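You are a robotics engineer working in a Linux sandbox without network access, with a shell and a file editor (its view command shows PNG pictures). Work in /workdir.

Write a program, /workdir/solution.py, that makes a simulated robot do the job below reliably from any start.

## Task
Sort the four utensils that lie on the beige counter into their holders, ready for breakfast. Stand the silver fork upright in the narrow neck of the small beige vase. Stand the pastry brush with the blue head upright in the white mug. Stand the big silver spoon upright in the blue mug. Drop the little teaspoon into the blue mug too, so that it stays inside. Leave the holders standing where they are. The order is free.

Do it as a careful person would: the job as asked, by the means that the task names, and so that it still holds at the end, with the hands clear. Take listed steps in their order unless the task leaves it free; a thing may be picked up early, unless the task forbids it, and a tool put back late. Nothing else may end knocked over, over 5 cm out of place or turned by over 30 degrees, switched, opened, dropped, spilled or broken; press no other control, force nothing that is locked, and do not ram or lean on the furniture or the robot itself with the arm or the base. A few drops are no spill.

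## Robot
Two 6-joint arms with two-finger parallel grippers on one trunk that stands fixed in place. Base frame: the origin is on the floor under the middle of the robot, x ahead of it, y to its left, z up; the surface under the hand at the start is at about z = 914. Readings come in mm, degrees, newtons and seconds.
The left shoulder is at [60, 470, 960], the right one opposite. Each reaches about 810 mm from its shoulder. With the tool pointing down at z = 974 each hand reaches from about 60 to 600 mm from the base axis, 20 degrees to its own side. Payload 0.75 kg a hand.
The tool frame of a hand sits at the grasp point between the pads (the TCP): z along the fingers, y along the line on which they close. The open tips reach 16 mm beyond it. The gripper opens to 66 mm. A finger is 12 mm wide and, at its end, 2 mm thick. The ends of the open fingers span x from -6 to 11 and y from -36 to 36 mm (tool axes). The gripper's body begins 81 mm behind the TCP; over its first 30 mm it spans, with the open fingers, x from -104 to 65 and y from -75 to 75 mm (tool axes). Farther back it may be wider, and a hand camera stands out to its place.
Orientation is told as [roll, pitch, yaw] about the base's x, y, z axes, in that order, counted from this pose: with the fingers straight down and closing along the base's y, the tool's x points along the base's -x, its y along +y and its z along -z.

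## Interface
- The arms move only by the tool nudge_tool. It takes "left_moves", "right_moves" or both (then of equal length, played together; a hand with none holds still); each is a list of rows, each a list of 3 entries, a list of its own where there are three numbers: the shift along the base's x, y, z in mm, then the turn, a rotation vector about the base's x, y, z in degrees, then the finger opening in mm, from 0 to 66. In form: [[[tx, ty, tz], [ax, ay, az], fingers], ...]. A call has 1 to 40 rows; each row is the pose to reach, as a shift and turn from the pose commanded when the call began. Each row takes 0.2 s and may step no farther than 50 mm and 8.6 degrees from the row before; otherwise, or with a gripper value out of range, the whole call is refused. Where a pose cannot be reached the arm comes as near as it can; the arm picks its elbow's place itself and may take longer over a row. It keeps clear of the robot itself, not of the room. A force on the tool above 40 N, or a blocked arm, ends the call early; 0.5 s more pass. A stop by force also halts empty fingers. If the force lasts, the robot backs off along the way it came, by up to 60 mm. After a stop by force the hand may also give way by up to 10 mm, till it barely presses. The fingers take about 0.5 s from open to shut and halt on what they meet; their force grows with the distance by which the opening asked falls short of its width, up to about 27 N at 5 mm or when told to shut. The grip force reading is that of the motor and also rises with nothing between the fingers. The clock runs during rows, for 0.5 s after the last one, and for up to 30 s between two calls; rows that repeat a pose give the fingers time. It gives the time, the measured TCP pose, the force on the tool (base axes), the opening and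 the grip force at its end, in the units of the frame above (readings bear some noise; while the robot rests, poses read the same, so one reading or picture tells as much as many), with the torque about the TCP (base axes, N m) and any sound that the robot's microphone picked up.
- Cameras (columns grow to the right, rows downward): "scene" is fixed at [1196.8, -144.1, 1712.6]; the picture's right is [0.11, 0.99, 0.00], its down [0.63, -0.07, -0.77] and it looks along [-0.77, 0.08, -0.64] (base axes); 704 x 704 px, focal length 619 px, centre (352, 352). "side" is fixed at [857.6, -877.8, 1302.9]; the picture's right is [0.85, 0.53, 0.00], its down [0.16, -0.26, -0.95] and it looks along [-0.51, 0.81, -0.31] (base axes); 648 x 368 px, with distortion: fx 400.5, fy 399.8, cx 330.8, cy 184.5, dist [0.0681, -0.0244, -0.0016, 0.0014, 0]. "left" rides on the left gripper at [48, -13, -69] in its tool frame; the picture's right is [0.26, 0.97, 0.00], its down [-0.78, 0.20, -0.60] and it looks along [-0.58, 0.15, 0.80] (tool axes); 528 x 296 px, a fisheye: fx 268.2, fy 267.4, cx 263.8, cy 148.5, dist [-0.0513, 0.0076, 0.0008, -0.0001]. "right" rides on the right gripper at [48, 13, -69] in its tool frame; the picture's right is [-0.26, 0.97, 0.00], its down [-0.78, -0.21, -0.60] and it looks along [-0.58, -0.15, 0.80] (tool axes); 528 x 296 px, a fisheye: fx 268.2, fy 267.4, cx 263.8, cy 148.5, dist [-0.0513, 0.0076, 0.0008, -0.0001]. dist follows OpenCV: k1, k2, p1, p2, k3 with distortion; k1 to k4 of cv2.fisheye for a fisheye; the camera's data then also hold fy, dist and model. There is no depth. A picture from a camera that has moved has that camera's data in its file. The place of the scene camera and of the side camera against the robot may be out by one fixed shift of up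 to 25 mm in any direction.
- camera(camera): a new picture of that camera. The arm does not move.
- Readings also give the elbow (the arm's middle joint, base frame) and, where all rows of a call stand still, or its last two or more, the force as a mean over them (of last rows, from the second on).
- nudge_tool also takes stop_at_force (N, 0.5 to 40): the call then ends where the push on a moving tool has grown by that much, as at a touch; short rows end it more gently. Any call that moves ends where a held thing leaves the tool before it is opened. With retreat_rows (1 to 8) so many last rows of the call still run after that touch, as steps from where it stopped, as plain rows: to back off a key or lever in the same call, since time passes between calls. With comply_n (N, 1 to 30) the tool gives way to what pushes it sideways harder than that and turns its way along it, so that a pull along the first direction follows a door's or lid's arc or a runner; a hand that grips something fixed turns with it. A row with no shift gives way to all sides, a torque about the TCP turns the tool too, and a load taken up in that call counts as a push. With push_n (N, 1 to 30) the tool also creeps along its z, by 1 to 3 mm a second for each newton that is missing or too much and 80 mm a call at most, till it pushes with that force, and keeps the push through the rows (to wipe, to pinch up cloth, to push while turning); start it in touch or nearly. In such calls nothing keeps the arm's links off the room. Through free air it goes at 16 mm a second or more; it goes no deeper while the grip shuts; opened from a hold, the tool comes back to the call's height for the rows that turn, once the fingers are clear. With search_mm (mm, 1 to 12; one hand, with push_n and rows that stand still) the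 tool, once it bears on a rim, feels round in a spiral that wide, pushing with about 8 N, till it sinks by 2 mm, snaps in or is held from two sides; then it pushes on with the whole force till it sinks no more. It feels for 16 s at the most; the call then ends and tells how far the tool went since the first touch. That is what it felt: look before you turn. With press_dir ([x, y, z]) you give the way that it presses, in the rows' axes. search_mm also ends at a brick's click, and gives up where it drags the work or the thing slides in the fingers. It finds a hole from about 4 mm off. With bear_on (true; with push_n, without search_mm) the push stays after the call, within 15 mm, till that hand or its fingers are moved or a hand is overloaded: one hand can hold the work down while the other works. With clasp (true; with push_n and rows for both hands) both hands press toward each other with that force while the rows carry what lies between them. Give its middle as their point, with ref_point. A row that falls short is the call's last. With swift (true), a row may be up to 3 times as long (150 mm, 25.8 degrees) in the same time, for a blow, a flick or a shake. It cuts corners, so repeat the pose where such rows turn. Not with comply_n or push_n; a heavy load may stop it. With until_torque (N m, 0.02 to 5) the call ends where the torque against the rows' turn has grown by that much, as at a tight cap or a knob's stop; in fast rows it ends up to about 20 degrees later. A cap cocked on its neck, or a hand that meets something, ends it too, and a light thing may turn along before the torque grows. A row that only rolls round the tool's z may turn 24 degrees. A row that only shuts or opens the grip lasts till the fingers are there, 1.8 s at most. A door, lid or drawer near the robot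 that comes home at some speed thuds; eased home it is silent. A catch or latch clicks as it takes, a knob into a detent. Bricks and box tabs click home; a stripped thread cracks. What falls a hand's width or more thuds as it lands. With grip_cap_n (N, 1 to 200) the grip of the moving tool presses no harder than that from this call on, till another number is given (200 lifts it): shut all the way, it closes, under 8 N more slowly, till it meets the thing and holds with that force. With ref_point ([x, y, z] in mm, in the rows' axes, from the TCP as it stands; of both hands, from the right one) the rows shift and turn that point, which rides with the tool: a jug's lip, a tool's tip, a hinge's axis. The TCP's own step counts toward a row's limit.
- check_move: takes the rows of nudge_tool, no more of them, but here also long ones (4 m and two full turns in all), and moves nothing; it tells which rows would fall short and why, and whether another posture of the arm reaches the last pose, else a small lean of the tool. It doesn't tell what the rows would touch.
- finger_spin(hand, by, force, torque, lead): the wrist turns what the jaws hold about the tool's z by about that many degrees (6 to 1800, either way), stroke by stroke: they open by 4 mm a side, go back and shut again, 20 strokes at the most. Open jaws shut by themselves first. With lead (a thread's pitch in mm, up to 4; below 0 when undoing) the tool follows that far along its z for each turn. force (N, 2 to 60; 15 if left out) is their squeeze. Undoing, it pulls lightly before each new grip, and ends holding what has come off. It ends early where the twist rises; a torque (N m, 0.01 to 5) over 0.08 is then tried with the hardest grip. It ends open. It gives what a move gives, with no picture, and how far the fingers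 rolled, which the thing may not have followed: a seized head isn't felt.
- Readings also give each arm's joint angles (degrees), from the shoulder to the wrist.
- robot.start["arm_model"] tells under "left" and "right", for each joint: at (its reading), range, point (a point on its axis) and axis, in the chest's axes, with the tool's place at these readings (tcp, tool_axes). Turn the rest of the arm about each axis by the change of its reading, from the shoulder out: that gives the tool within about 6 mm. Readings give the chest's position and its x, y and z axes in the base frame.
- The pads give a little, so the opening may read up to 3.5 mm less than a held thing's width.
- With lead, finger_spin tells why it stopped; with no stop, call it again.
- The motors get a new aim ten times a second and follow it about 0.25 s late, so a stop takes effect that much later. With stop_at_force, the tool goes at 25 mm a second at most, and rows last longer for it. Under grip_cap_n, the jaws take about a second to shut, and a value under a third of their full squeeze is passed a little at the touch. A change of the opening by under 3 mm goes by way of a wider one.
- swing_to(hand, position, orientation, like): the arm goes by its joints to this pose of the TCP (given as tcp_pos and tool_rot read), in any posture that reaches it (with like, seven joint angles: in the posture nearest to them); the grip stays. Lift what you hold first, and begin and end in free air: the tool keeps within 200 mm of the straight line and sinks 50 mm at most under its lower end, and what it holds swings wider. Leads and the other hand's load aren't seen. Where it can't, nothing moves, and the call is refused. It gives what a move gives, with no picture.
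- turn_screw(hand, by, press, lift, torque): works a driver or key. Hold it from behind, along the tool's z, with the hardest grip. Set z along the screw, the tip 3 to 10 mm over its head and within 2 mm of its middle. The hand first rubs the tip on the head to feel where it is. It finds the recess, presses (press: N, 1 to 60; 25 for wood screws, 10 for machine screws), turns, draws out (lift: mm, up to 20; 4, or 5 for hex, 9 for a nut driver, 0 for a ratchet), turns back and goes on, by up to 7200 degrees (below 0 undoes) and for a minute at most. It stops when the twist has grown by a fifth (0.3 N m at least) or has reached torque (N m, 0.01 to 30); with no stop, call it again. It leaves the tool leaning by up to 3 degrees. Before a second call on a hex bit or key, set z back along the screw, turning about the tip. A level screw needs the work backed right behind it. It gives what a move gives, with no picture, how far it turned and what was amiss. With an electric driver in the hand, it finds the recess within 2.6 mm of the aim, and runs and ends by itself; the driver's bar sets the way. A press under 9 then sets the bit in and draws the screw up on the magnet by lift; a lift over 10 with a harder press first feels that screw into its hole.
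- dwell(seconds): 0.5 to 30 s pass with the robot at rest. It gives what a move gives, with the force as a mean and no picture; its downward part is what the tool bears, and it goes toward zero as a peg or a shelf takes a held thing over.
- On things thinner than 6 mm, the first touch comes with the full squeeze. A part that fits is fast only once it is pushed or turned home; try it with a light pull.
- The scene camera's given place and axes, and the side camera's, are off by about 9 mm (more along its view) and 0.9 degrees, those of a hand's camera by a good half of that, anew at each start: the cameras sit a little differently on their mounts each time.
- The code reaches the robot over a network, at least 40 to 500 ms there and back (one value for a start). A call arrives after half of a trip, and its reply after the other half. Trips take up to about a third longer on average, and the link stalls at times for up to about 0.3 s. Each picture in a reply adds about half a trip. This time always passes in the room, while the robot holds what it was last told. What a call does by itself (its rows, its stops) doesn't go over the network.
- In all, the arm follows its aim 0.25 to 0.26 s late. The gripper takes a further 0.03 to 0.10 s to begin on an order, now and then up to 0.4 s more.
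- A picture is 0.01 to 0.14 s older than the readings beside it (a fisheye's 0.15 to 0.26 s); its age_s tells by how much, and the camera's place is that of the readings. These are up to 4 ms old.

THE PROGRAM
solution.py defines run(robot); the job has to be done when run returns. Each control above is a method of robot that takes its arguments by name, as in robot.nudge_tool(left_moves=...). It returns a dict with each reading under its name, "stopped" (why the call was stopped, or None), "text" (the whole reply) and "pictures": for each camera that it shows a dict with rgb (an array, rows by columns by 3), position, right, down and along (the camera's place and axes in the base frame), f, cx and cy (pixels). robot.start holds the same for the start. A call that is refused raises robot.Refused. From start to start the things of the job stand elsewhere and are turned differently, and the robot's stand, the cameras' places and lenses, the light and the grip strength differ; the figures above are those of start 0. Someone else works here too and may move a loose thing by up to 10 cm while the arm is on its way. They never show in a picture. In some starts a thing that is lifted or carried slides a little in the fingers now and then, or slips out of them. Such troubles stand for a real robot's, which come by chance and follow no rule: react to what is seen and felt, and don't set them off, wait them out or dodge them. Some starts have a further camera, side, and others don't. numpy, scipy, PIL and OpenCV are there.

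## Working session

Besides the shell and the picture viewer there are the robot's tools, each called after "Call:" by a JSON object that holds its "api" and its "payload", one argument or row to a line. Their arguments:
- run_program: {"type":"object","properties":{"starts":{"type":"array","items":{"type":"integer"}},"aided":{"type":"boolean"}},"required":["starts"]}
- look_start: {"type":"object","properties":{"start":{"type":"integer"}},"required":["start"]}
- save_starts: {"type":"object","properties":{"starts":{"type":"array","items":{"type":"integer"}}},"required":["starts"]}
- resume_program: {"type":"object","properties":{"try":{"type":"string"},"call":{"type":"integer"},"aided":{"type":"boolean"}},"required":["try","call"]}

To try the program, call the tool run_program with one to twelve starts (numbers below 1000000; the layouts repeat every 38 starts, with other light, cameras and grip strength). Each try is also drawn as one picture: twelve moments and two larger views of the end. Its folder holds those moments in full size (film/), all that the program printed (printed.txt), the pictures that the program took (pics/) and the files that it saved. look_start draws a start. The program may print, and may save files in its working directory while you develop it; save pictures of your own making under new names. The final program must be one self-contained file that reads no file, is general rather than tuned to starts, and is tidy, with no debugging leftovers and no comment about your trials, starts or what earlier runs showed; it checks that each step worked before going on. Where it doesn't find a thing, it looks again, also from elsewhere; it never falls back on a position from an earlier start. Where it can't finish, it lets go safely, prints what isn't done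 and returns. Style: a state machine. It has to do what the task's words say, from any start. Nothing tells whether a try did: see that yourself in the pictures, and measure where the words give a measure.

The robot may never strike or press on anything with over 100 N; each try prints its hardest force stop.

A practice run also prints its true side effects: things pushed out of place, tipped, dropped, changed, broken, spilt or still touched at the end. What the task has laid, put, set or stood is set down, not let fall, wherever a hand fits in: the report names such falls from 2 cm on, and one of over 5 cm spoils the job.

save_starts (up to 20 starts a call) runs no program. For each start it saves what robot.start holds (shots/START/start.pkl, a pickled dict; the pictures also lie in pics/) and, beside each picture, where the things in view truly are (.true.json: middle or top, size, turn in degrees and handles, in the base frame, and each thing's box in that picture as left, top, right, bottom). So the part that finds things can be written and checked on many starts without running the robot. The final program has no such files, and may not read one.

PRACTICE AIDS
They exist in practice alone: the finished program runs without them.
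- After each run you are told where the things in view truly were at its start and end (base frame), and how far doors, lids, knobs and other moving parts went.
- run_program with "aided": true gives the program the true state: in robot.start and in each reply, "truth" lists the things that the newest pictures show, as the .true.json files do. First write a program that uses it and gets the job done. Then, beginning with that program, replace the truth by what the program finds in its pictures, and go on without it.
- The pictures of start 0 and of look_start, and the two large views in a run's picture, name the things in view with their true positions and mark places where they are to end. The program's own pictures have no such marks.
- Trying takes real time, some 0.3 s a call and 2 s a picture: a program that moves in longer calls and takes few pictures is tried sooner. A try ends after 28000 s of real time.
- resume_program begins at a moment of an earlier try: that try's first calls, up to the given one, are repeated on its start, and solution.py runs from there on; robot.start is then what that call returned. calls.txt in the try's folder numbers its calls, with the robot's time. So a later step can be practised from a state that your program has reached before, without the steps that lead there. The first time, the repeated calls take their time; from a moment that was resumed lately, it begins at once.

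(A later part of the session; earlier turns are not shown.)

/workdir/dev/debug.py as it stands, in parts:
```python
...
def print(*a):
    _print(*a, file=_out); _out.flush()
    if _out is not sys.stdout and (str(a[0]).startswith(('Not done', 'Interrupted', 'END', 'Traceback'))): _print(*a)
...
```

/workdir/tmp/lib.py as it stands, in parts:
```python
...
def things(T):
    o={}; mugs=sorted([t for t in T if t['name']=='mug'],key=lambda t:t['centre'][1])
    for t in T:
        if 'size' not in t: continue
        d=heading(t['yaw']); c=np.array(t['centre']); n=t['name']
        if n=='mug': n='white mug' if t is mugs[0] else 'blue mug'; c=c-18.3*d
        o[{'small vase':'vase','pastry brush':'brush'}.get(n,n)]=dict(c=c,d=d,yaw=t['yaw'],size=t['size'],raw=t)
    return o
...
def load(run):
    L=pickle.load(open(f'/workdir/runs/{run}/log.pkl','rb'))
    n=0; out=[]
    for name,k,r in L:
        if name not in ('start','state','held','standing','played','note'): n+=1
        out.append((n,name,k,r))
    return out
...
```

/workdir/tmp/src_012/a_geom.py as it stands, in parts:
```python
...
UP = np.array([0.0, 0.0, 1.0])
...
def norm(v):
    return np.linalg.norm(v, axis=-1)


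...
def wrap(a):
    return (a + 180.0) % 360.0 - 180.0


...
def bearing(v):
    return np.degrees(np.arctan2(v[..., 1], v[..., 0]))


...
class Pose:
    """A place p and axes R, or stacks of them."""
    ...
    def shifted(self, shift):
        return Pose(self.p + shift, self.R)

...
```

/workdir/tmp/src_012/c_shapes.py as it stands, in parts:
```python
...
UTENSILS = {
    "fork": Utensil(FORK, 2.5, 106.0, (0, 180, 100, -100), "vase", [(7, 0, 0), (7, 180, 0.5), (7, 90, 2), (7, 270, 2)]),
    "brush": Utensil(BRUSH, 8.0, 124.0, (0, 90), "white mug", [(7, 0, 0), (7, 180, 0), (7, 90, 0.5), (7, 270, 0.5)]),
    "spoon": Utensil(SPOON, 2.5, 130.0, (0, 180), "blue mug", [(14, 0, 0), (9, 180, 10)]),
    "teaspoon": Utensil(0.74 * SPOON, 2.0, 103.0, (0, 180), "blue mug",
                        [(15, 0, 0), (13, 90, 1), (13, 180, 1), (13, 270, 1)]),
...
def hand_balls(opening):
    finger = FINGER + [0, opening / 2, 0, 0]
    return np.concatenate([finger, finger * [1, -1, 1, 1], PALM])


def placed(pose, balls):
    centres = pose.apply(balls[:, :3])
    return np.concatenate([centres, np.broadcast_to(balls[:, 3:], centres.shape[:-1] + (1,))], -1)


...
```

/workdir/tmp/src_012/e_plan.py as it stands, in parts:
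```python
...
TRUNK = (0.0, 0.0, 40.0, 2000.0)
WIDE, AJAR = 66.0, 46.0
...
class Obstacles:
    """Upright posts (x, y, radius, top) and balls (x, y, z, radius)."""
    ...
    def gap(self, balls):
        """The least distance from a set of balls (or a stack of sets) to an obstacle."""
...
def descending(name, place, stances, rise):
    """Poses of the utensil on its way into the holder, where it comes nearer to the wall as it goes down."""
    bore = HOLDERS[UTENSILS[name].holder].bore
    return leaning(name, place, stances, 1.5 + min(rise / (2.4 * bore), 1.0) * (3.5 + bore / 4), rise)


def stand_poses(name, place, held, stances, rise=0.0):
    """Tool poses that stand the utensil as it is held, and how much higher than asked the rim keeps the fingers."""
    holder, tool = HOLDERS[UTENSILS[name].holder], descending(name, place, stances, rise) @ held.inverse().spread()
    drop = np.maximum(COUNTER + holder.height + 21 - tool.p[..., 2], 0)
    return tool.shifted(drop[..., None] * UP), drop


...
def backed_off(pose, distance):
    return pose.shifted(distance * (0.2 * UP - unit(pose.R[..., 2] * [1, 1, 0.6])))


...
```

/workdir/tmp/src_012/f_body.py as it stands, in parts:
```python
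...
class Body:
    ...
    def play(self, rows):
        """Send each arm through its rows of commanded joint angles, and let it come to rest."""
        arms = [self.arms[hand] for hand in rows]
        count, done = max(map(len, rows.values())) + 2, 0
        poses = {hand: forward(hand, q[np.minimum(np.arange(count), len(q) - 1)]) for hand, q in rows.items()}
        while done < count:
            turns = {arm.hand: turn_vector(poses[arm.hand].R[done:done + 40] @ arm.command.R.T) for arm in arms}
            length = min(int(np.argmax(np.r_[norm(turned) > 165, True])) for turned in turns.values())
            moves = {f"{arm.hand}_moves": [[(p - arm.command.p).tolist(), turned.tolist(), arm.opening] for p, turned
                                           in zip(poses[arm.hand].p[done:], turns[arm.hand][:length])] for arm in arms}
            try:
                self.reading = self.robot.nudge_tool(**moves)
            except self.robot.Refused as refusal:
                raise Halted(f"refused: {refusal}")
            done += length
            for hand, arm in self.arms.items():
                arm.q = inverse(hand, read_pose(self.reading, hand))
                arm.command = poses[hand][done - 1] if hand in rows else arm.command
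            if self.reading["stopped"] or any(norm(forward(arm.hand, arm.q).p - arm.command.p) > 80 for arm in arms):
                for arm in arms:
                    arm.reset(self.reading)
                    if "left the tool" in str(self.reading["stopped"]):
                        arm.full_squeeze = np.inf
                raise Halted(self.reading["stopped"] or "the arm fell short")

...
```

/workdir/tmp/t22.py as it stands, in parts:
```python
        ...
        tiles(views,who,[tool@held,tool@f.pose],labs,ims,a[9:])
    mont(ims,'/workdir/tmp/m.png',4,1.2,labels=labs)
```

Call:
{"api": "run_program", "payload": {
  "starts": [28,29,30,31,32,33,34,35,36,37]
}}

```text
start 28: the program ran to its end; ended at 456 s after 194 calls; force stops 0; side effects: none; picture: runs/013_start28/film.png
truly, at the start (base frame, mm): spoon middle [471.0, 180.0, 923.0], turned 81.0 degrees; mug middle [454.0, 10.0, 961.0], turned 180.0 degrees; fork middle [555.0, -350.0, 925.0], turned 125.0 degrees; small vase middle [624.0, 40.0, 959.0], turned 46.0 degrees; pastry brush middle [492.0, -220.0, 920.0], turned 0.0 degrees; mug middle [454.0, -116.0, 961.0], turned 140.0 degrees; teaspoon middle [395.0, 304.0, 921.0], turned 86.0 degrees
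truly, at the end (base frame, mm): spoon middle [478.0, 40.0, 1013.0], turned -103.0 degrees; mug middle [454.0, 10.0, 961.0], turned -180.0 degrees; fork middle [618.0, 22.0, 1008.0], turned -114.0 degrees; small vase middle [624.0, 40.0, 959.0], turned 46.0 degrees; pastry brush middle [405.0, -157.0, 1023.0], turned -83.0 degrees; mug middle [382.0, -114.0, 961.0], turned 143.0 degrees; teaspoon middle [471.0, -16.0, 989.0], turned 74.0 degrees; cutlery drawer middle [486.0, 422.0, 751.0], slid to 0.0 (shut 0.0, open 380.0)
truly, parts that move: dial turns from 0 (shut) to 355 (open) degrees: 0 at the start, 0 to 0 on the way, 0 at the end; cutlery drawer slides from 0 (shut) to 380 (open) mm: 0 at the start, 0 to 0 on the way, 0 at the end

start 29: the program ran to its end; ended at 405 s after 191 calls; force stops 1, the hardest at 40 N; side effects: none; picture: runs/013_start29/film.png
truly, at the start (base frame, mm): spoon middle [438.0, 171.0, 923.0], turned 0.0 degrees; mug middle [412.0, 98.0, 961.0], turned 180.0 degrees; fork middle [523.0, -253.0, 925.0], turned -26.0 degrees; small vase middle [549.0, 87.0, 959.0], turned 19.0 degrees; pastry brush middle [410.0, -140.0, 920.0], turned 173.0 degrees; mug middle [375.0, -10.0, 961.0], turned -161.0 degrees; teaspoon middle [482.0, 263.0, 921.0], turned 151.0 degrees
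truly, at the end (base frame, mm): spoon middle [428.0, 128.0, 1015.0], turned -86.0 degrees; mug middle [412.0, 98.0, 961.0], turned 180.0 degrees; fork middle [546.0, 68.0, 1008.0], turned -100.0 degrees; small vase middle [549.0, 87.0, 959.0], turned 19.0 degrees; pastry brush middle [409.0, -33.0, 1023.0], turned -63.0 degrees; mug middle [375.0, -10.0, 961.0], turned -161.0 degrees; teaspoon middle [404.0, 92.0, 988.0], turned 8.0 degrees
truly, parts that move: dial turns from 0 (shut) to 355 (open) degrees: 0 at the start, 0 to 0 on the way, 0 at the end
Interrupted in grasp: stopped in row 1 (left hand): the force on the tool passed its limit at 40 N (the readings are from after the stop); the commanded pose is now the measured one

start 30: the program ran to its end; ended at 538 s after 240 calls; force stops 0; side effects: none; picture: runs/013_start30/film.png
truly, at the start (base frame, mm): spoon middle [355.0, 97.0, 923.0], turned -179.0 degrees; mug middle [412.0, 21.0, 961.0], turned 180.0 degrees; fork middle [462.0, -336.0, 925.0], turned 65.0 degrees; small vase middle [590.0, -42.0, 959.0], turned -162.0 degrees; pastry brush middle [477.0, -195.0, 920.0], turned 171.0 degrees; mug middle [391.0, -83.0, 961.0], turned 173.0 degrees; teaspoon middle [592.0, 208.0, 921.0], turned 50.0 degrees
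truly, at the end (base frame, mm): spoon middle [431.0, 51.0, 1014.0], turned -90.0 degrees; mug middle [412.0, 21.0, 961.0], turned -180.0 degrees; fork middle [587.0, -61.0, 1008.0], turned -103.0 degrees; small vase middle [590.0, -42.0, 959.0], turned -162.0 degrees; pastry brush middle [413.0, -118.0, 1023.0], turned -79.0 degrees; mug middle [391.0, -83.0, 961.0], turned 173.0 degrees; teaspoon middle [425.0, -6.0, 989.0], turned 62.0 degrees; towel drawer middle [486.0, -393.0, 751.0], slid to 0.0 (shut 0.0, open 380.0)
truly, parts that move: dial turns from 0 (shut) to 355 (open) degrees: 0 at the start, 0 to 0 on the way, 0 at the end; utensil drawer slides from 0 (shut) to 380 (open) mm: 0 at the start, 0 to 0 on the way, 0 at the end; towel drawer slides from 0 (shut) to 380 (open) mm: 0 at the start, 0 to 0 on the way, 0 at the end
Interrupted in grasp: stopped in row 2 (right hand): the held thing left the tool; the commanded pose is now the measured one
Interrupted in grasp: stopped in row 9 (right hand): the held thing left the tool; the commanded pose is now the measured one

start 31: the program ran to its end; ended at 460 s after 194 calls; force stops 0; side effects: none; picture: runs/013_start31/film.png
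truly, at the start (base frame, mm): spoon middle [599.0, 188.0, 923.0], turned 12.0 degrees; mug middle [462.0, 76.0, 961.0], turned 180.0 degrees; fork middle [457.0, -322.0, 925.0], turned -123.0 degrees; small vase middle [579.0, -4.0, 959.0], turned -33.0 degrees; pastry brush middle [374.0, -115.0, 920.0], turned -106.0 degrees; mug middle [474.0, -50.0, 961.0], turned -92.0 degrees; teaspoon middle [531.0, 325.0, 921.0], turned -8.0 degrees
truly, at the end (base frame, mm): spoon middle [487.0, 106.0, 1012.0], turned -102.0 degrees; mug middle [462.0, 76.0, 961.0], turned -180.0 degrees; fork middle [577.0, -23.0, 1014.0], turned -120.0 degrees; small vase middle [579.0, -4.0, 959.0], turned -33.0 degrees; pastry brush middle [441.0, -35.0, 1023.0], turned 180.0 degrees; mug middle [474.0, -50.0, 961.0], turned -91.0 degrees; teaspoon middle [454.0, 64.0, 989.0], turned 19.0 degrees
truly, parts that move: dial turns from 0 (shut) to 355 (open) degrees: 0 at the start, 0 to 0 on the way, 0 at the end

start 32: the program ran to its end; ended at 551 s after 232 calls; force stops 0; side effects: none; picture: runs/013_start32/film.png
truly, at the start (base frame, mm): spoon middle [508.0, 357.0, 923.0], turned -154.0 degrees; mug middle [481.0, 116.0, 961.0], turned -46.0 degrees; fork middle [584.0, -309.0, 925.0], turned -39.0 degrees; small vase middle [704.0, 149.0, 959.0], turned -25.0 degrees; pastry brush middle [546.0, -124.0, 920.0], turned 180.0 degrees; mug middle [520.0, -18.0, 961.0], turned 165.0 degrees; teaspoon middle [671.0, 330.0, 921.0], turned 91.0 degrees; towel drawer middle [486.0, -493.0, 751.0], slid to 0.0 (shut 0.0, open 380.0)
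truly, at the end (base frame, mm): spoon middle [496.0, 134.0, 998.0], turned -151.0 degrees; mug middle [481.0, 116.0, 961.0], turned -45.0 degrees; fork middle [696.0, 163.0, 1010.0], turned 120.0 degrees; small vase middle [704.0, 149.0, 959.0], turned -25.0 degrees; pastry brush middle [533.0, -55.0, 1023.0], turned -103.0 degrees; mug middle [520.0, -18.0, 961.0], turned 165.0 degrees; teaspoon middle [441.0, 144.0, 990.0], turned -52.0 degrees; towel drawer middle [486.0, -493.0, 751.0], slid to 0.0 (shut 0.0, open 380.0); cutlery drawer middle [486.0, 522.0, 751.0], slid to 0.0 (shut 0.0, open 380.0)
truly, parts that move: towel drawer slides from 0 (shut) to 380 (open) mm: 0 at the start, 0 to 0 on the way, 0 at the end; dial turns from 0 (shut) to 355 (open) degrees: 0 at the start, 0 to 0 on the way, 0 at the end; cutlery drawer slides from 0 (shut) to 380 (open) mm: 0 at the start, 0 to 0 on the way, 0 at the end
Interrupted in grasp: stopped in row 1 (right hand): the held thing left the tool; the commanded pose is now the measured one

start 33: the program ran to its end; ended at 551 s after 227 calls; force stops 0; side effects: none; picture: runs/013_start33/film.png
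truly, at the start (base frame, mm): spoon middle [460.0, 221.0, 923.0], turned -1.0 degrees; mug middle [419.0, 54.0, 961.0], turned -15.0 degrees; fork middle [422.0, -300.0, 925.0], turned -174.0 degrees; small vase middle [639.0, 64.0, 959.0], turned 18.0 degrees; pastry brush middle [450.0, -194.0, 920.0], turned 0.0 degrees; mug middle [394.0, -77.0, 961.0], turned 27.0 degrees; teaspoon middle [532.0, 330.0, 921.0], turned -39.0 degrees; towel drawer middle [486.0, -493.0, 751.0], slid to 0.0 (shut 0.0, open 380.0)
truly, at the end (base frame, mm): spoon middle [407.0, 89.0, 1014.0], turned -120.0 degrees; mug middle [419.0, 54.0, 961.0], turned -15.0 degrees; fork middle [650.0, 49.0, 1008.0], turned -54.0 degrees; small vase middle [639.0, 64.0, 959.0], turned 18.0 degrees; pastry brush middle [389.0, -117.0, 1023.0], turned -67.0 degrees; mug middle [394.0, -77.0, 961.0], turned 27.0 degrees; teaspoon middle [378.0, 46.0, 988.0], turned 26.0 degrees; cutlery drawer middle [486.0, 522.0, 751.0], slid to 0.0 (shut 0.0, open 380.0); towel drawer middle [486.0, -493.0, 751.0], slid to 0.0 (shut 0.0, open 380.0)
truly, parts that move: towel drawer slides from 0 (shut) to 380 (open) mm: 0 at the start, 0 to 0 on the way, 0 at the end; dial turns from 0 (shut) to 355 (open) degrees: 0 at the start, 0 to 0 on the way, 0 at the end; utensil drawer slides from 0 (shut) to 380 (open) mm: 0 at the start, 0 to 0 on the way, 0 at the end; cutlery drawer slides from 0 (shut) to 380 (open) mm: 0 at the start, 0 to 0 on the way, 0 at the end
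Interrupted in recover: stopped in row 1 (right hand): the held thing left the tool; the commanded pose is now the measured one

start 34: the program ran to its end; ended at 543 s after 237 calls; force stops 0; side effects: none; picture: runs/013_start34/film.png
truly, at the start (base frame, mm): spoon middle [608.0, 269.0, 923.0], turned 8.0 degrees; mug middle [428.0, 176.0, 961.0], turned -159.0 degrees; fork middle [509.0, -262.0, 925.0], turned -121.0 degrees; small vase middle [667.0, 71.0, 959.0], turned 101.0 degrees; pastry brush middle [620.0, -97.0, 920.0], turned 98.0 degrees; mug middle [473.0, 39.0, 961.0], turned -144.0 degrees; teaspoon middle [675.0, 390.0, 921.0], turned 141.0 degrees; towel drawer middle [436.0, -443.0, 751.0], slid to 0.0 (shut 0.0, open 380.0)
truly, at the end (base frame, mm): spoon middle [451.0, 212.0, 1013.0], turned -103.0 degrees; mug middle [428.0, 176.0, 961.0], turned -159.0 degrees; fork middle [661.0, 86.0, 1010.0], turned 124.0 degrees; small vase middle [667.0, 71.0, 959.0], turned 101.0 degrees; pastry brush middle [519.0, 37.0, 1024.0], turned -26.0 degrees; mug middle [473.0, 39.0, 961.0], turned -144.0 degrees; teaspoon middle [423.0, 165.0, 988.0], turned 60.0 degrees
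truly, parts that move: towel drawer slides from 0 (shut) to 380 (open) mm: 0 at the start, 0 to 0 on the way, 0 at the end; dial turns from 0 (shut) to 355 (open) degrees: 0 at the start, 0 to 0 on the way, 0 at the end

start 35: the program ran to its end; ended at 457 s after 191 calls; force stops 0; side effects: none; picture: runs/013_start35/film.png
truly, at the start (base frame, mm): spoon middle [481.0, 147.0, 923.0], turned 171.0 degrees; mug middle [462.0, 32.0, 961.0], turned 180.0 degrees; fork middle [486.0, -373.0, 925.0], turned 56.0 degrees; small vase middle [598.0, 10.0, 959.0], turned 31.0 degrees; pastry brush middle [635.0, -204.0, 920.0], turned -75.0 degrees; mug middle [430.0, -87.0, 961.0], turned 82.0 degrees; teaspoon middle [502.0, 308.0, 921.0], turned -85.0 degrees
truly, at the end (base frame, mm): spoon middle [487.0, 62.0, 1013.0], turned -106.0 degrees; mug middle [462.0, 32.0, 961.0], turned 180.0 degrees; fork middle [591.0, -8.0, 1012.0], turned -105.0 degrees; small vase middle [598.0, 10.0, 959.0], turned 31.0 degrees; pastry brush middle [410.0, -133.0, 1023.0], turned -111.0 degrees; mug middle [430.0, -87.0, 961.0], turned 83.0 degrees; teaspoon middle [453.0, 27.0, 988.0], turned 5.0 degrees
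truly, parts that move: dial turns from 0 (shut) to 355 (open) degrees: 0 at the start, 0 to 0 on the way, 0 at the end; utensil drawer slides from 0 (shut) to 380 (open) mm: 0 at the start, 0 to 0 on the way, 0 at the end

start 36: the program ran to its end; ended at 460 s after 203 calls; force stops 0; side effects: none; picture: runs/013_start36/film.png
truly, at the start (base frame, mm): spoon middle [549.0, 185.0, 923.0], turned 8.0 degrees; mug middle [570.0, 72.0, 961.0], turned 4.0 degrees; fork middle [526.0, -322.0, 925.0], turned 115.0 degrees; small vase middle [598.0, -74.0, 959.0], turned -22.0 degrees; pastry brush middle [618.0, -168.0, 920.0], turned -11.0 degrees; mug middle [398.0, -108.0, 961.0], turned 77.0 degrees; teaspoon middle [383.0, 291.0, 921.0], turned 96.0 degrees
truly, at the end (base frame, mm): spoon middle [552.0, 101.0, 1014.0], turned -94.0 degrees; mug middle [570.0, 72.0, 961.0], turned 4.0 degrees; fork middle [594.0, -92.0, 1009.0], turned -96.0 degrees; small vase middle [598.0, -74.0, 959.0], turned -22.0 degrees; pastry brush middle [364.0, -114.0, 1024.0], turned 157.0 degrees; mug middle [398.0, -108.0, 961.0], turned 77.0 degrees; teaspoon middle [527.0, 59.0, 988.0], turned 26.0 degrees
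truly, parts that move: utensil drawer slides from 0 (shut) to 380 (open) mm: 0 at the start, 0 to 0 on the way, 0 at the end; dial turns from 0 (shut) to 355 (open) degrees: 0 at the start, 0 to 0 on the way, 0 at the end; cutlery drawer slides from 0 (shut) to 380 (open) mm: 0 at the start, 0 to 0 on the way, 0 at the end

start 37: the program ran to its end; ended at 580 s after 239 calls; force stops 0; side effects: none; picture: runs/013_start37/film.png
truly, at the start (base frame, mm): spoon middle [541.0, 67.0, 923.0], turned 111.0 degrees; mug middle [331.0, -50.0, 961.0], turned 172.0 degrees; fork middle [437.0, -454.0, 925.0], turned -41.0 degrees; small vase middle [659.0, -116.0, 959.0], turned -179.0 degrees; pastry brush middle [502.0, -264.0, 920.0], turned -16.0 degrees; mug middle [470.0, -123.0, 961.0], turned 66.0 degrees; teaspoon middle [335.0, 235.0, 921.0], turned -169.0 degrees
truly, at the end (base frame, mm): spoon middle [378.0, -60.0, 1013.0], turned 165.0 degrees; mug middle [331.0, -50.0, 961.0], turned 172.0 degrees; fork middle [651.0, -133.0, 1008.0], turned -113.0 degrees; small vase middle [659.0, -116.0, 959.0], turned -179.0 degrees; pastry brush middle [469.0, -172.0, 1023.0], turned -75.0 degrees; mug middle [470.0, -123.0, 961.0], turned 66.0 degrees; teaspoon middle [322.0, -42.0, 989.0], turned -20.0 degrees; cutlery drawer middle [486.0, 472.0, 751.0], slid to 0.0 (shut 0.0, open 380.0); towel drawer middle [486.0, -543.0, 751.0], slid to 0.0 (shut 0.0, open 380.0)
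truly, parts that move: dial turns from 0 (shut) to 355 (open) degrees: 0 at the start, 0 to 0 on the way, 0 at the end; utensil drawer slides from 0 (shut) to 380 (open) mm: 0 at the start, 0 to 0 on the way, 0 at the end; towel drawer slides from 0 (shut) to 380 (open) mm: 0 at the start, 0 to 0 on the way, 0 at the end; cutlery drawer slides from 0 (shut) to 380 (open) mm: 0 at the start, 0 to 0 on the way, 0 at the end
Interrupted in carry: stopped in row 7 (left hand): the held thing left the tool; the commanded pose is now the measured one
```

```bash
cd /workdir; python - <<'P'
import cv2,numpy as np,glob
ims=[]
for s in range(28,38):
    f=sorted(glob.glob(f'runs/013_start{s}/film/*.png'))[-1]
    im=cv2.imread(f); h,w=im.shape[:2]
    im=im[int(h*.12):int(h*.82),int(w*.05):int(w*.75)]
    im=cv2.resize(im,(380,380),interpolation=cv2.INTER_AREA); cv2.putText(im,str(s),(5,22),0,.8,(0,0,255),2); ims.append(im)
print(h,w)
cv2.imwrite('tmp/m.png',np.vstack([np.hstack(ims[:5]),np.hstack(ims[5:])]))
P
```

```text
400 640
```

View /workdir/tmp/m.png

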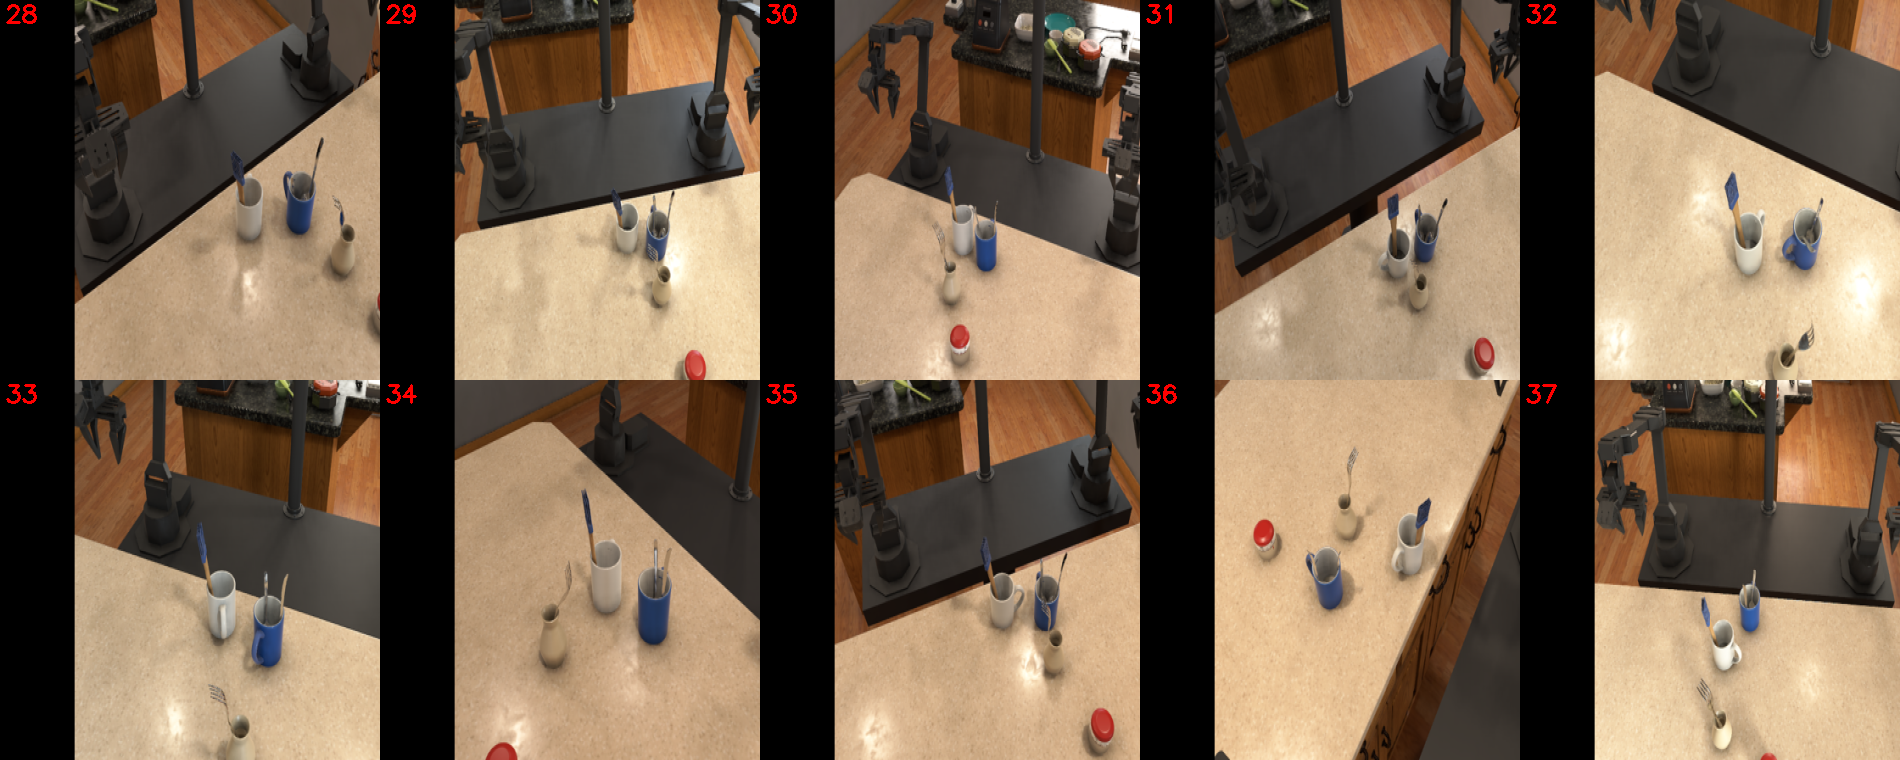

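View /workdir/runs/013_start32/film.png

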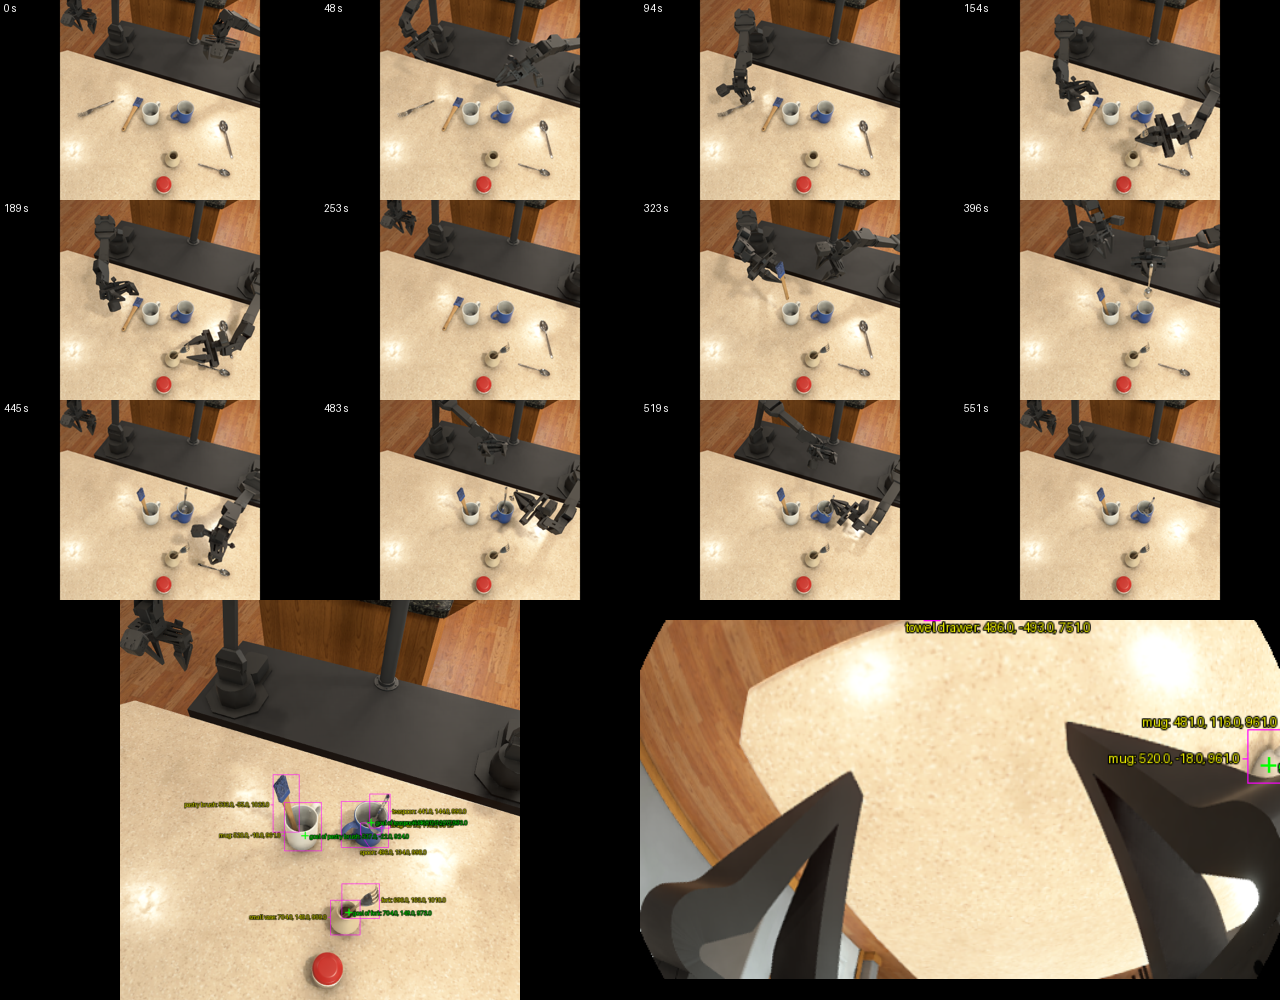

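```bash
cd /workdir; tail -48 runs/013_start32/calls.txt | paste -sd' ' | sed 's/nudge_tool/N/g; s/camera/C/g'; ls runs/013_start32/pics/*.png | tail -22 | xargs -n1 basename | paste -sd' '; cat tmp/pics.py; cat tmp/lib.py
```

```text
185 452.1 s N 186 452.2 s C 187 452.4 s C 188 454.9 s N 189 456.2 s N 190 457.4 s N 191 458.6 s N 192 460.5 s N 193 462.1 s N 194 464.2 s N 195 466.6 s N 196 473.7 s N 197 480.2 s N 198 482.6 s N 199 482.8 s C 200 483.0 s C 201 491.5 s N 202 494.4 s N 203 496.6 s N 204 503.2 s N 205 506.2 s N 206 506.3 s C 207 506.5 s C 208 510.0 s N 209 511.8 s N 210 512.0 s C 211 512.2 s C 212 514.5 s N 213 516.5 s N 214 518.8 s N 215 518.9 s C 216 519.2 s C 217 521.5 s N 218 522.7 s N 219 524.0 s N 220 525.2 s N 221 527.1 s N 222 528.7 s N 223 531.2 s N 224 531.3 s C 225 531.6 s C 226 531.8 s C 227 541.0 s N 228 547.1 s N 229 550.5 s N 230 550.7 s C 231 550.9 s C 232 551.1 s C
192_right.png 200_scene.png 201_left.png 202_right.png 207_scene.png 208_left.png 211_scene.png 212_left.png 225_scene.png 226_right.png 232_scene.png 233_right.png 236_scene.png 237_right.png 241_scene.png 242_right.png 250_scene.png 251_left.png 252_right.png 256_scene.png 257_left.png 258_right.png
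import sys; sys.path.insert(0,'/workdir/tmp')
from lib import *
# pics.py cols scale run:call,call ...
cols=int(sys.argv[1]); S=float(sys.argv[2]); ims=[]; labs=[]
for a in sys.argv[3:]:
    run,calls=a.split(':'); calls=[int(c) for c in calls.split(',')]
    L=load(run)
    for n,name,k,r in L:
        if name=='camera' and n in calls:
            c=k['camera']; im=np.ascontiguousarray(rgb_of(r['pictures'][c])[...,::-1])
            if c=='scene':
                T=things(L[0][3]['truth']) if L[0][3].get('truth') else None
                v=View(c,{**r['pictures'][c],'rgb':im}); u=v.project(np.array([480.,0,1020])).astype(int)
                x0=int(np.clip(u[0]-264,0,im.shape[1]-528)); y0=int(np.clip(u[1]-148,0,im.shape[0]-296)); im=im[y0:y0+296,x0:x0+528]
            ims.append(im); labs.append(f'{run} {n} {c}')
mont(ims,'/workdir/tmp/m.png',cols,S,labels=labs)
import glob, pickle, sys, json, time, os
sys.path.insert(0,'/workdir/tmp')
for _f in sorted(glob.glob('/workdir/src/[a-z]_*.py')): exec(compile(open(_f).read(),_f,'exec'))
from mont import mont
np.set_printoptions(suppress=True,linewidth=200,precision=2)
def things(T):
    o={}; mugs=sorted([t for t in T if t['name']=='mug'],key=lambda t:t['centre'][1])
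    for t in T:
        if 'size' not in t: continue
        d=heading(t['yaw']); c=np.array(t['centre']); n=t['name']
        if n=='mug': n='white mug' if t is mugs[0] else 'blue mug'; c=c-18.3*d
        o[{'small vase':'vase','pastry brush':'brush'}.get(n,n)]=dict(c=c,d=d,yaw=t['yaw'],size=t['size'],raw=t)
    return o
def make_views(L,cal):
    views=[]; last=L[0][2]
    for n,k,r in L:
        if 'right_tcp_pos' in r: last=r
        for name,p in r.get('pictures',{}).items():
            if name=='side': continue
            v=View(name,p); v.q={h:inverse(h,read_pose(last,h)) for h in HANDS}; v.truth=r.get('truth'); v.grip={h:last[h+'_grip_width'] for h in HANDS}
            if name in HANDS: v.joints=v.q[name]=inverse(name,v.stated@cal.mount[name].inverse())
            views.append(v)
    return views
def settle(cal,views):
    for v in views:
        v.pose=cal.camera_pose(v); v.cache={}
        v.robot=np.concatenate([robot_balls(h,v.q[h]+cal.offsets(h),hand_balls(v.grip[h])) for h in HANDS if h!=v.name])
def cached(run):
    if isinstance(run,int):
        start=pickle.load(open(f'/workdir/shots/{run}/start.pkl','rb')); L=[('start',{},start)]
        start['truth']=json.load(open(f'/workdir/shots/{run}/pics/000_scene.true.json'))['things']
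    else: L=pickle.load(open(f'/workdir/runs/{run}/log.pkl','rb')); start=L[0][2]
    cal=Calibration(start); views=make_views(L,cal); f=f'/workdir/tmp/cal_{run}.pkl'
    cal.scene=[v for v in views if v.name=='scene'][0]
    if not os.path.exists(f):
        cal.set_reference(cal.scene)
        for v in views:
            if v.name in HANDS: cal.learn(v)
        pickle.dump((cal.errors,None),open(f,'wb'))
    cal.errors=pickle.load(open(f,'rb'))[0]; settle(cal,views)
    return cal,views,start
def bgr(v): return np.ascontiguousarray(v.rgb[...,::-1])
def draw(im,v,pts,col=(0,255,0),S=1):
    for u in v.project(pts.reshape(-1,3)): 
        if abs(u).max()<3000: cv2.circle(im,(int((u[0]+.5)*S),int((u[1]+.5)*S)),1,col,-1)
def true_table(T):
    O=things(T); t=Table()
    for n,o in O.items():
        if n in HOLDERS:
            t.holders[n]=on_counter(o['c'][:2])
            if 'mug' in n: t.handles[n]=o['yaw']
        else: t.lying[n]=lying_at(UTENSILS[n],False)(np.r_[o['c'][:2],o['yaw']+180*('spoon' in n)])
    return t
def shot_truth(i): return json.load(open(f'/workdir/shots/{i}/pics/000_scene.true.json'))['things']
def load(run):
    L=pickle.load(open(f'/workdir/runs/{run}/log.pkl','rb'))
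    n=0; out=[]
    for name,k,r in L:
        if name not in ('start','state','held','standing','played','note'): n+=1
        out.append((n,name,k,r))
    return out
def rgb_of(p):
    return cv2.imdecode(p['rgb'],1) if p['rgb'].ndim<3 else p['rgb']
def views_at(run_or_L,calls):
    """views of the given camera calls, posed with the calibration of the state then"""
    L=load(run_or_L) if isinstance(run_or_L,str) else run_or_L
    cal=Calibration(L[0][3]); last=L[0][3]; out=[]
    nxt={}
    for n,name,k,r in L:
        if name=='state' and n<=max(calls): cal.errors=k['errors']; st=k
    for n,name,k,r in L:
        if 'right_tcp_pos' in r: last=r
        if name=='camera' and n in calls:
            c=k['camera']; p=dict(r['pictures'][c]); p['rgb']=rgb_of(p)
            v=View(c,p); v.q={h:inverse(h,read_pose(last,h)) for h in HANDS}; v.truth=r.get('truth'); v.grip={h:last[h+'_grip_width'] for h in HANDS}; v.n=n
            if c in HANDS: v.joints=v.q[c]=inverse(c,v.stated@cal.mount[c].inverse())
            out.append(v)
    settle(cal,out)
    return cal,out,st
```

```bash
cd /workdir; python - <<'P'
import cv2,numpy as np
fs='226_right 233_right 237_right 242_right 251_left 252_right'.split()
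ims=[]
for f in fs:
    im=cv2.imread(f'runs/013_start32/pics/{f}.png'); im=im[20:276,130:400]; im=cv2.resize(im,None,fx=1.9,fy=1.9,interpolation=cv2.INTER_CUBIC); cv2.putText(im,f,(5,22),0,.7,(0,0,255),2); ims.append(im)
cv2.imwrite('tmp/m.png',np.vstack([np.hstack(ims[:3]),np.hstack(ims[3:])]))
P
cat > tmp/t41.py <<'P'
import sys; sys.path.insert(0,'/workdir/tmp')
from lib import *
import re
for d in sorted(glob.glob('/workdir/runs/0*/log.pkl')):
    run=d.split('/')[-2]
    if run<'008': continue
    L=load(run)
    st=[(n,k) for n,name,k,r in L if name=='state' and k['name']=='teaspoon' and k['state']=='release']
    if not st: continue
    n,k=st[-1]
    if 'spoon' not in k['standing'] or k['held'] is None: continue
    txt=open(f'/workdir/runs/{run}/debug.txt').read()
    stance=np.array(re.findall(r'RELEASE teaspoon \w+ \[(.*)\]',txt)[-1].split(),float)
    T=[things(r['truth']).get('spoon') for m,name,_,r in L if r.get('truth') and name=='camera']
    M=[m for m,name,_,r in L if r.get('truth') and name=='camera']
    first=[m for m,name,kk,r in L if name=='state' and kk['name']=='teaspoon'][0]
    before=[t for m,t in zip(M,T) if m<=first and t][-1]['raw']; after=[t for t in T if t][-1]['raw']
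    place=k['holders']['blue mug']; spoon=Pose(*k['standing']['spoon']); held=Pose(*k['held'])
    ob=Obstacles(np.array([TRUNK]),placed(spoon,UTENSILS['spoon'].balls))
    own=[ob.gap(placed(descending('teaspoon',place,stance[:,None],rise),UTENSILS['teaspoon'].balls))[0] for rise in (0,30,60,90)]
    tool,drop=stand_poses('teaspoon',place,held,stance[:,None]); tool=tool[0]
    hg=min(ob.gap(placed(t,hand_balls(AJAR))) for t in (tool,tool.shifted(50*UP),tool.shifted(100*UP),backed_off(tool,50.)))
    az=bearing(spoon.R[:,0])
    print(run.ljust(13),'spoon az %4.0f'%az,'tea',stance[:3].astype(int),'daz %4.0f'%wrap(stance[0]-az),'own',np.round(own),'hand %.0f'%hg,'drop %.0f'%drop[0],'spoon moved %.0f'%norm(np.array(after['centre'])-before['centre']),before['tilt'],after['tilt'])
P
python tmp/t41.py
```

```text
008_start76   spoon az   82 tea [200  15   0] daz  118 own [-7. -3. 10. 24.] hand 41 drop 7 spoon moved 0 103 103
008_start77   spoon az  112 tea [190  15   0] daz   78 own [-16. -12.   4.  18.] hand 18 drop 7 spoon moved 6 109 98
008_start78   spoon az -146 tea [120  15   0] daz  -94 own [ -8. -11.   1.  15.] hand 35 drop 9 spoon moved 13 55 70
008_start79   spoon az   72 tea [250  13 270] daz  178 own [-6. -2.  6. 20.] hand 34 drop 12 spoon moved 49 107 56
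008_start81   spoon az   85 tea [190  15   0] daz  105 own [-11.  -6.   8.  22.] hand 34 drop 6 spoon moved 1 107 106
008_start82   spoon az   96 tea [260  13 270] daz  164 own [-4. -1.  6. 19.] hand 32 drop 8 spoon moved 0 104 104
008_start83   spoon az   93 tea [210  15   0] daz  117 own [-5. -1. 11. 23.] hand 43 drop 4 spoon moved 1 106 106
008_start86   spoon az   97 tea [230  13 270] daz  133 own [-4. -1.  6. 18.] hand 20 drop 3 spoon moved 0 106 106
008_start87   spoon az   87 tea [260  13 270] daz  173 own [-9. -4.  5. 20.] hand 31 drop 4 spoon moved 2 108 105
008_start89   spoon az   25 tea [190  15   0] daz  165 own [-4.  0. 14. 29.] hand 60 drop 6 spoon moved 0 104 104
008_start91   spoon az  170 tea [50 15  0] daz -120 own [-7. -2. 11. 24.] hand 34 drop 8 spoon moved 0 102 102
008_start93   spoon az   84 tea [210  15   0] daz  126 own [-7. -3. 11. 25.] hand 30 drop 8 spoon moved 1 106 105
009_start115  spoon az  111 tea [270  13 270] daz  159 own [-7. -2.  5. 19.] hand 20 drop 11 spoon moved 0 106 106
009_start118  spoon az   94 tea [210  15   0] daz  116 own [-8. -4. 10. 23.] hand 39 drop 7 spoon moved 0 105 105
009_start122  spoon az  -82 tea [100  15   0] daz -178 own [-3.  1. 14. 29.] hand 56 drop 11 spoon moved 0 108 108
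009_start123  spoon az   93 tea [210  15   0] daz  117 own [-9. -4. 10. 24.] hand 43 drop 8 spoon moved 0 107 107
009_start126  spoon az   66 tea [210  15   0] daz  144 own [-4.  0. 13. 27.] hand 57 drop 6 spoon moved 0 108 108
009_start128  spoon az -163 tea [60 15  0] daz -137 own [-6. -2. 12. 26.] hand 52 drop 13 spoon moved 0 105 105
009_start130  spoon az   83 tea [190  15 -12] daz  107 own [-10.  -6.   7.  21.] hand 31 drop 10 spoon moved 3 105 103
009_start132  spoon az -151 tea [70 15  0] daz -139 own [-5. -1. 12. 26.] hand 52 drop 13 spoon moved 0 105 105
009_start133  spoon az   83 tea [250  13 270] daz  167 own [-1.  2.  7. 19.] hand 27 drop 0 spoon moved 0 105 105
009_start78   spoon az   82 tea [200  15   0] daz  118 own [-9. -4. 10. 24.] hand 45 drop 11 spoon moved 0 107 107
009_start82   spoon az  105 tea [260  15   0] daz  155 own [-6. -1. 13. 28.] hand 25 drop 4 spoon moved 0 107 107
011_start153  spoon az  106 tea [280  13 258] daz  174 own [-6. -1.  6. 20.] hand 31 drop 0 spoon moved 0 103 103
011_start155  spoon az  180 tea [ 0 13 90] daz -180 own [-5. -1.  6. 20.] hand 34 drop 7 spoon moved 0 106 106
011_start157  spoon az   87 tea [200  15   0] daz  113 own [-8. -4. 10. 23.] hand 39 drop 8 spoon moved 0 105 105
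011_start158  spoon az   96 tea [260  13 270] daz  164 own [-4. -1.  6. 19.] hand 32 drop 3 spoon moved 0 104 104
011_start159  spoon az   87 tea [270  15   0] daz -177 own [-4. -0. 14. 29.] hand 38 drop 0 spoon moved 2 107 106
011_start162  spoon az  100 tea [240  13 270] daz  140 own [-7. -3.  5. 19.] hand 19 drop 5 spoon moved 0 106 106
011_start163  spoon az   98 tea [260  13 270] daz  162 own [-6. -2.  6. 19.] hand 29 drop 4 spoon moved 0 108 108
011_start165  spoon az -148 tea [60 15  0] daz -152 own [-2.  2. 15. 27.] hand 52 drop 16 spoon moved 0 106 106
011_start167  spoon az -177 tea [50 15  0] daz -133 own [-7. -3. 11. 26.] hand 52 drop 7 spoon moved 0 105 105
011_start169  spoon az   67 tea [210  15   0] daz  143 own [-5. -1. 13. 27.] hand 28 drop 7 spoon moved 0 106 106
011_start78   spoon az   77 tea [200  15   0] daz  123 own [-8. -4. 10. 25.] hand 43 drop 3 spoon moved 0 106 106
011_start79   spoon az   -8 tea [170  15   0] daz  178 own [ 2.  5. 17. 28.] hand 63 drop 8 spoon moved 0 100 100
012_start190  spoon az   78 tea [200  15   0] daz  122 own [-7. -3. 10. 25.] hand 38 drop 7 spoon moved 1 108 108
012_start194  spoon az   97 tea [210  15   0] daz  113 own [-10.  -5.   9.  23.] hand 39 drop 7 spoon moved 2 105 104
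012_start198  spoon az   88 tea [210  15   0] daz  122 own [-8. -4. 10. 25.] hand 43 drop 10 spoon moved 0 106 106
012_start20   spoon az   78 tea [260  13 270] daz -178 own [-5. -1.  6. 20.] hand 19 drop 15 spoon moved 0 108 108
012_start202  spoon az   61 tea [200  15   0] daz  139 own [-3.  0. 13. 27.] hand 27 drop 7 spoon moved 0 106 106
012_start21   spoon az   97 tea [270  13 270] daz  173 own [-6. -2.  6. 19.] hand 37 drop 4 spoon moved 0 107 107
012_start22   spoon az -151 tea [60 15  0] daz -149 own [-4.  0. 14. 28.] hand 54 drop 10 spoon moved 0 106 106
012_start23   spoon az   74 tea [180  15   0] daz  106 own [-9. -5.  8. 22.] hand 26 drop 7 spoon moved 1 106 106
012_start24   spoon az   21 tea [200  13 180] daz  179 own [-1.  6. 11. 25.] hand 52 drop 6 spoon moved 0 104 104
012_start25   spoon az   68 tea [270  13 270] daz -158 own [-1.  2.  8. 19.] hand 27 drop 3 spoon moved 7 106 106
012_start26   spoon az  172 tea [120  15   0] daz  -52 own [-18. -15.   1.   9.] hand 0 drop 5 spoon moved 60 106 57
012_start27   spoon az  108 tea [292  13  90] daz -176 own [-6. -2.  6. 20.] hand 25 drop 12 spoon moved 0 106 106
```

View /workdir/tmp/m.png

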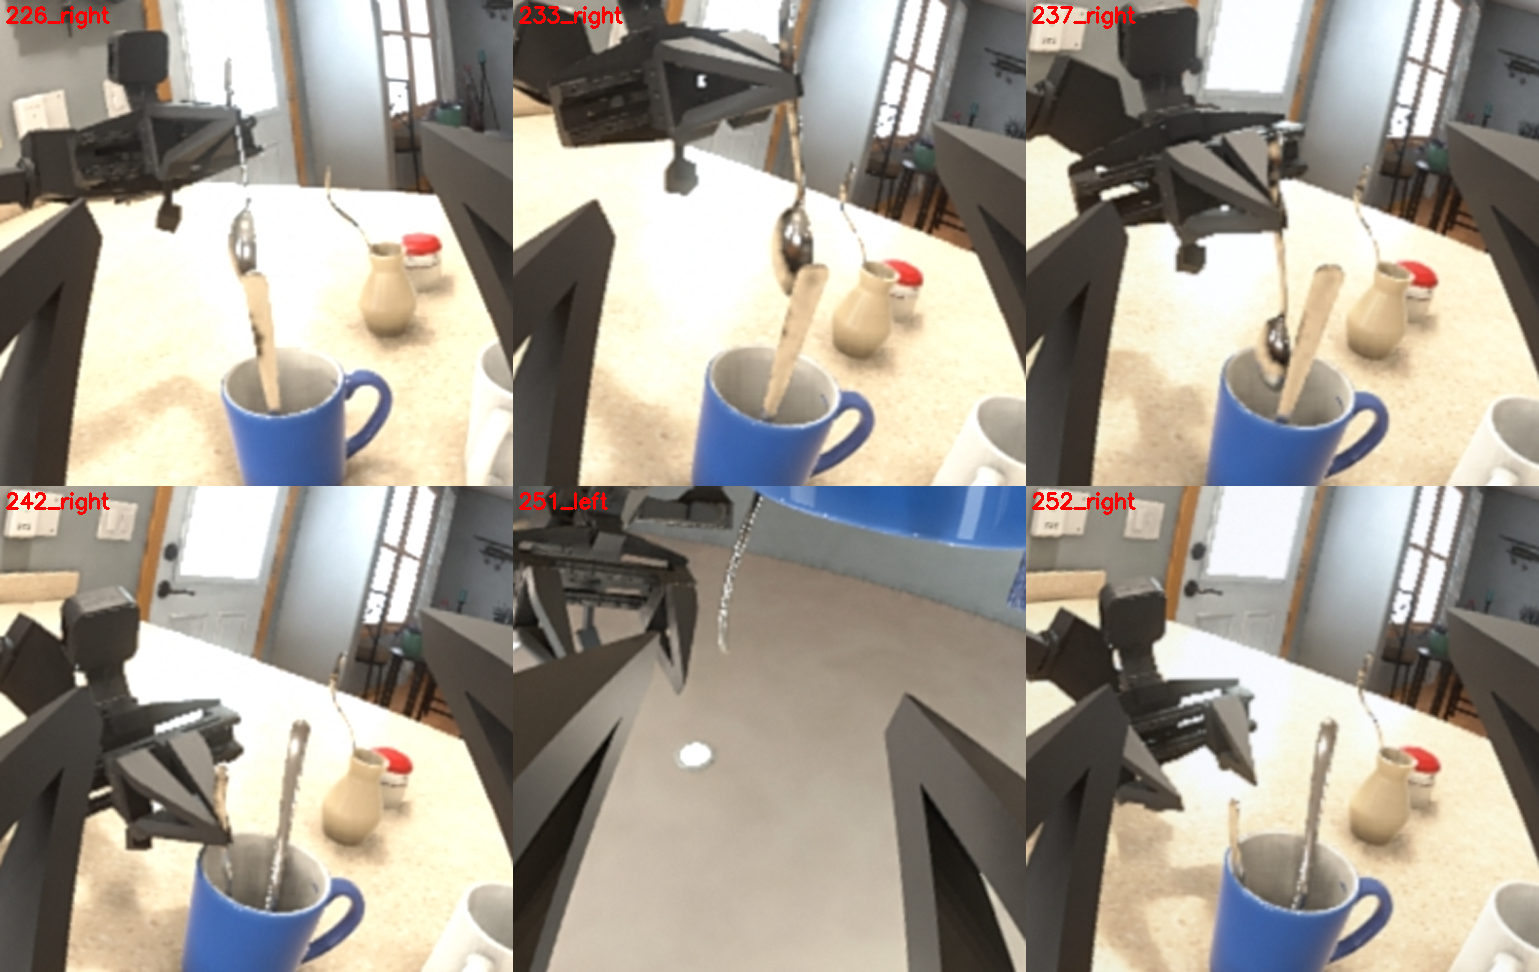

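Call:
{"api": "save_starts", "payload": {
  "starts": [20,21,22,23,24,25,26,27,28,29,30,31,32,33,34,35,36,37]
}}

```text
shots/20: start.pkl, pics/000_scene.true.json, pics/000_right.true.json, pics/000_left.true.json, pics/000_side.true.json
shots/21: start.pkl, pics/000_scene.true.json, pics/000_right.true.json, pics/000_left.true.json, pics/000_side.true.json
shots/22: start.pkl, pics/000_scene.true.json, pics/000_right.true.json, pics/000_left.true.json, pics/000_side.true.json
shots/23: start.pkl, pics/000_scene.true.json, pics/000_right.true.json, pics/000_left.true.json, pics/000_side.true.json
shots/24: start.pkl, pics/000_scene.true.json, pics/000_right.true.json, pics/000_left.true.json, pics/000_side.true.json
shots/25: start.pkl, pics/000_scene.true.json, pics/000_right.true.json, pics/000_left.true.json, pics/000_side.true.json
shots/26: start.pkl, pics/000_scene.true.json, pics/000_right.true.json, pics/000_left.true.json, pics/000_side.true.json
shots/27: start.pkl, pics/000_scene.true.json, pics/000_right.true.json, pics/000_left.true.json, pics/000_side.true.json
shots/28: start.pkl, pics/000_scene.true.json, pics/000_right.true.json, pics/000_left.true.json, pics/000_side.true.json
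shots/29: start.pkl, pics/000_scene.true.json, pics/000_right.true.json, pics/000_left.true.json, pics/000_side.true.json
shots/30: start.pkl, pics/000_scene.true.json, pics/000_right.true.json, pics/000_left.true.json, pics/000_side.true.json
shots/31: start.pkl, pics/000_scene.true.json, pics/000_right.true.json, pics/000_left.true.json, pics/000_side.true.json
shots/32: start.pkl, pics/000_scene.true.json, pics/000_right.true.json, pics/000_left.true.json, pics/000_side.true.json
shots/33: start.pkl, pics/000_scene.true.json, pics/000_right.true.json, pics/000_left.true.json, pics/000_side.true.json
shots/34: start.pkl, pics/000_scene.true.json, pics/000_right.true.json, pics/000_left.true.json, pics/000_side.true.json
shots/35: start.pkl, pics/000_scene.true.json, pics/000_right.true.json, pics/000_left.true.json, pics/000_side.true.json
shots/36: start.pkl, pics/000_scene.true.json, pics/000_right.true.json, pics/000_left.true.json, pics/000_side.true.json
shots/37: start.pkl, pics/000_scene.true.json, pics/000_right.true.json, pics/000_left.true.json, pics/000_side.true.json
```

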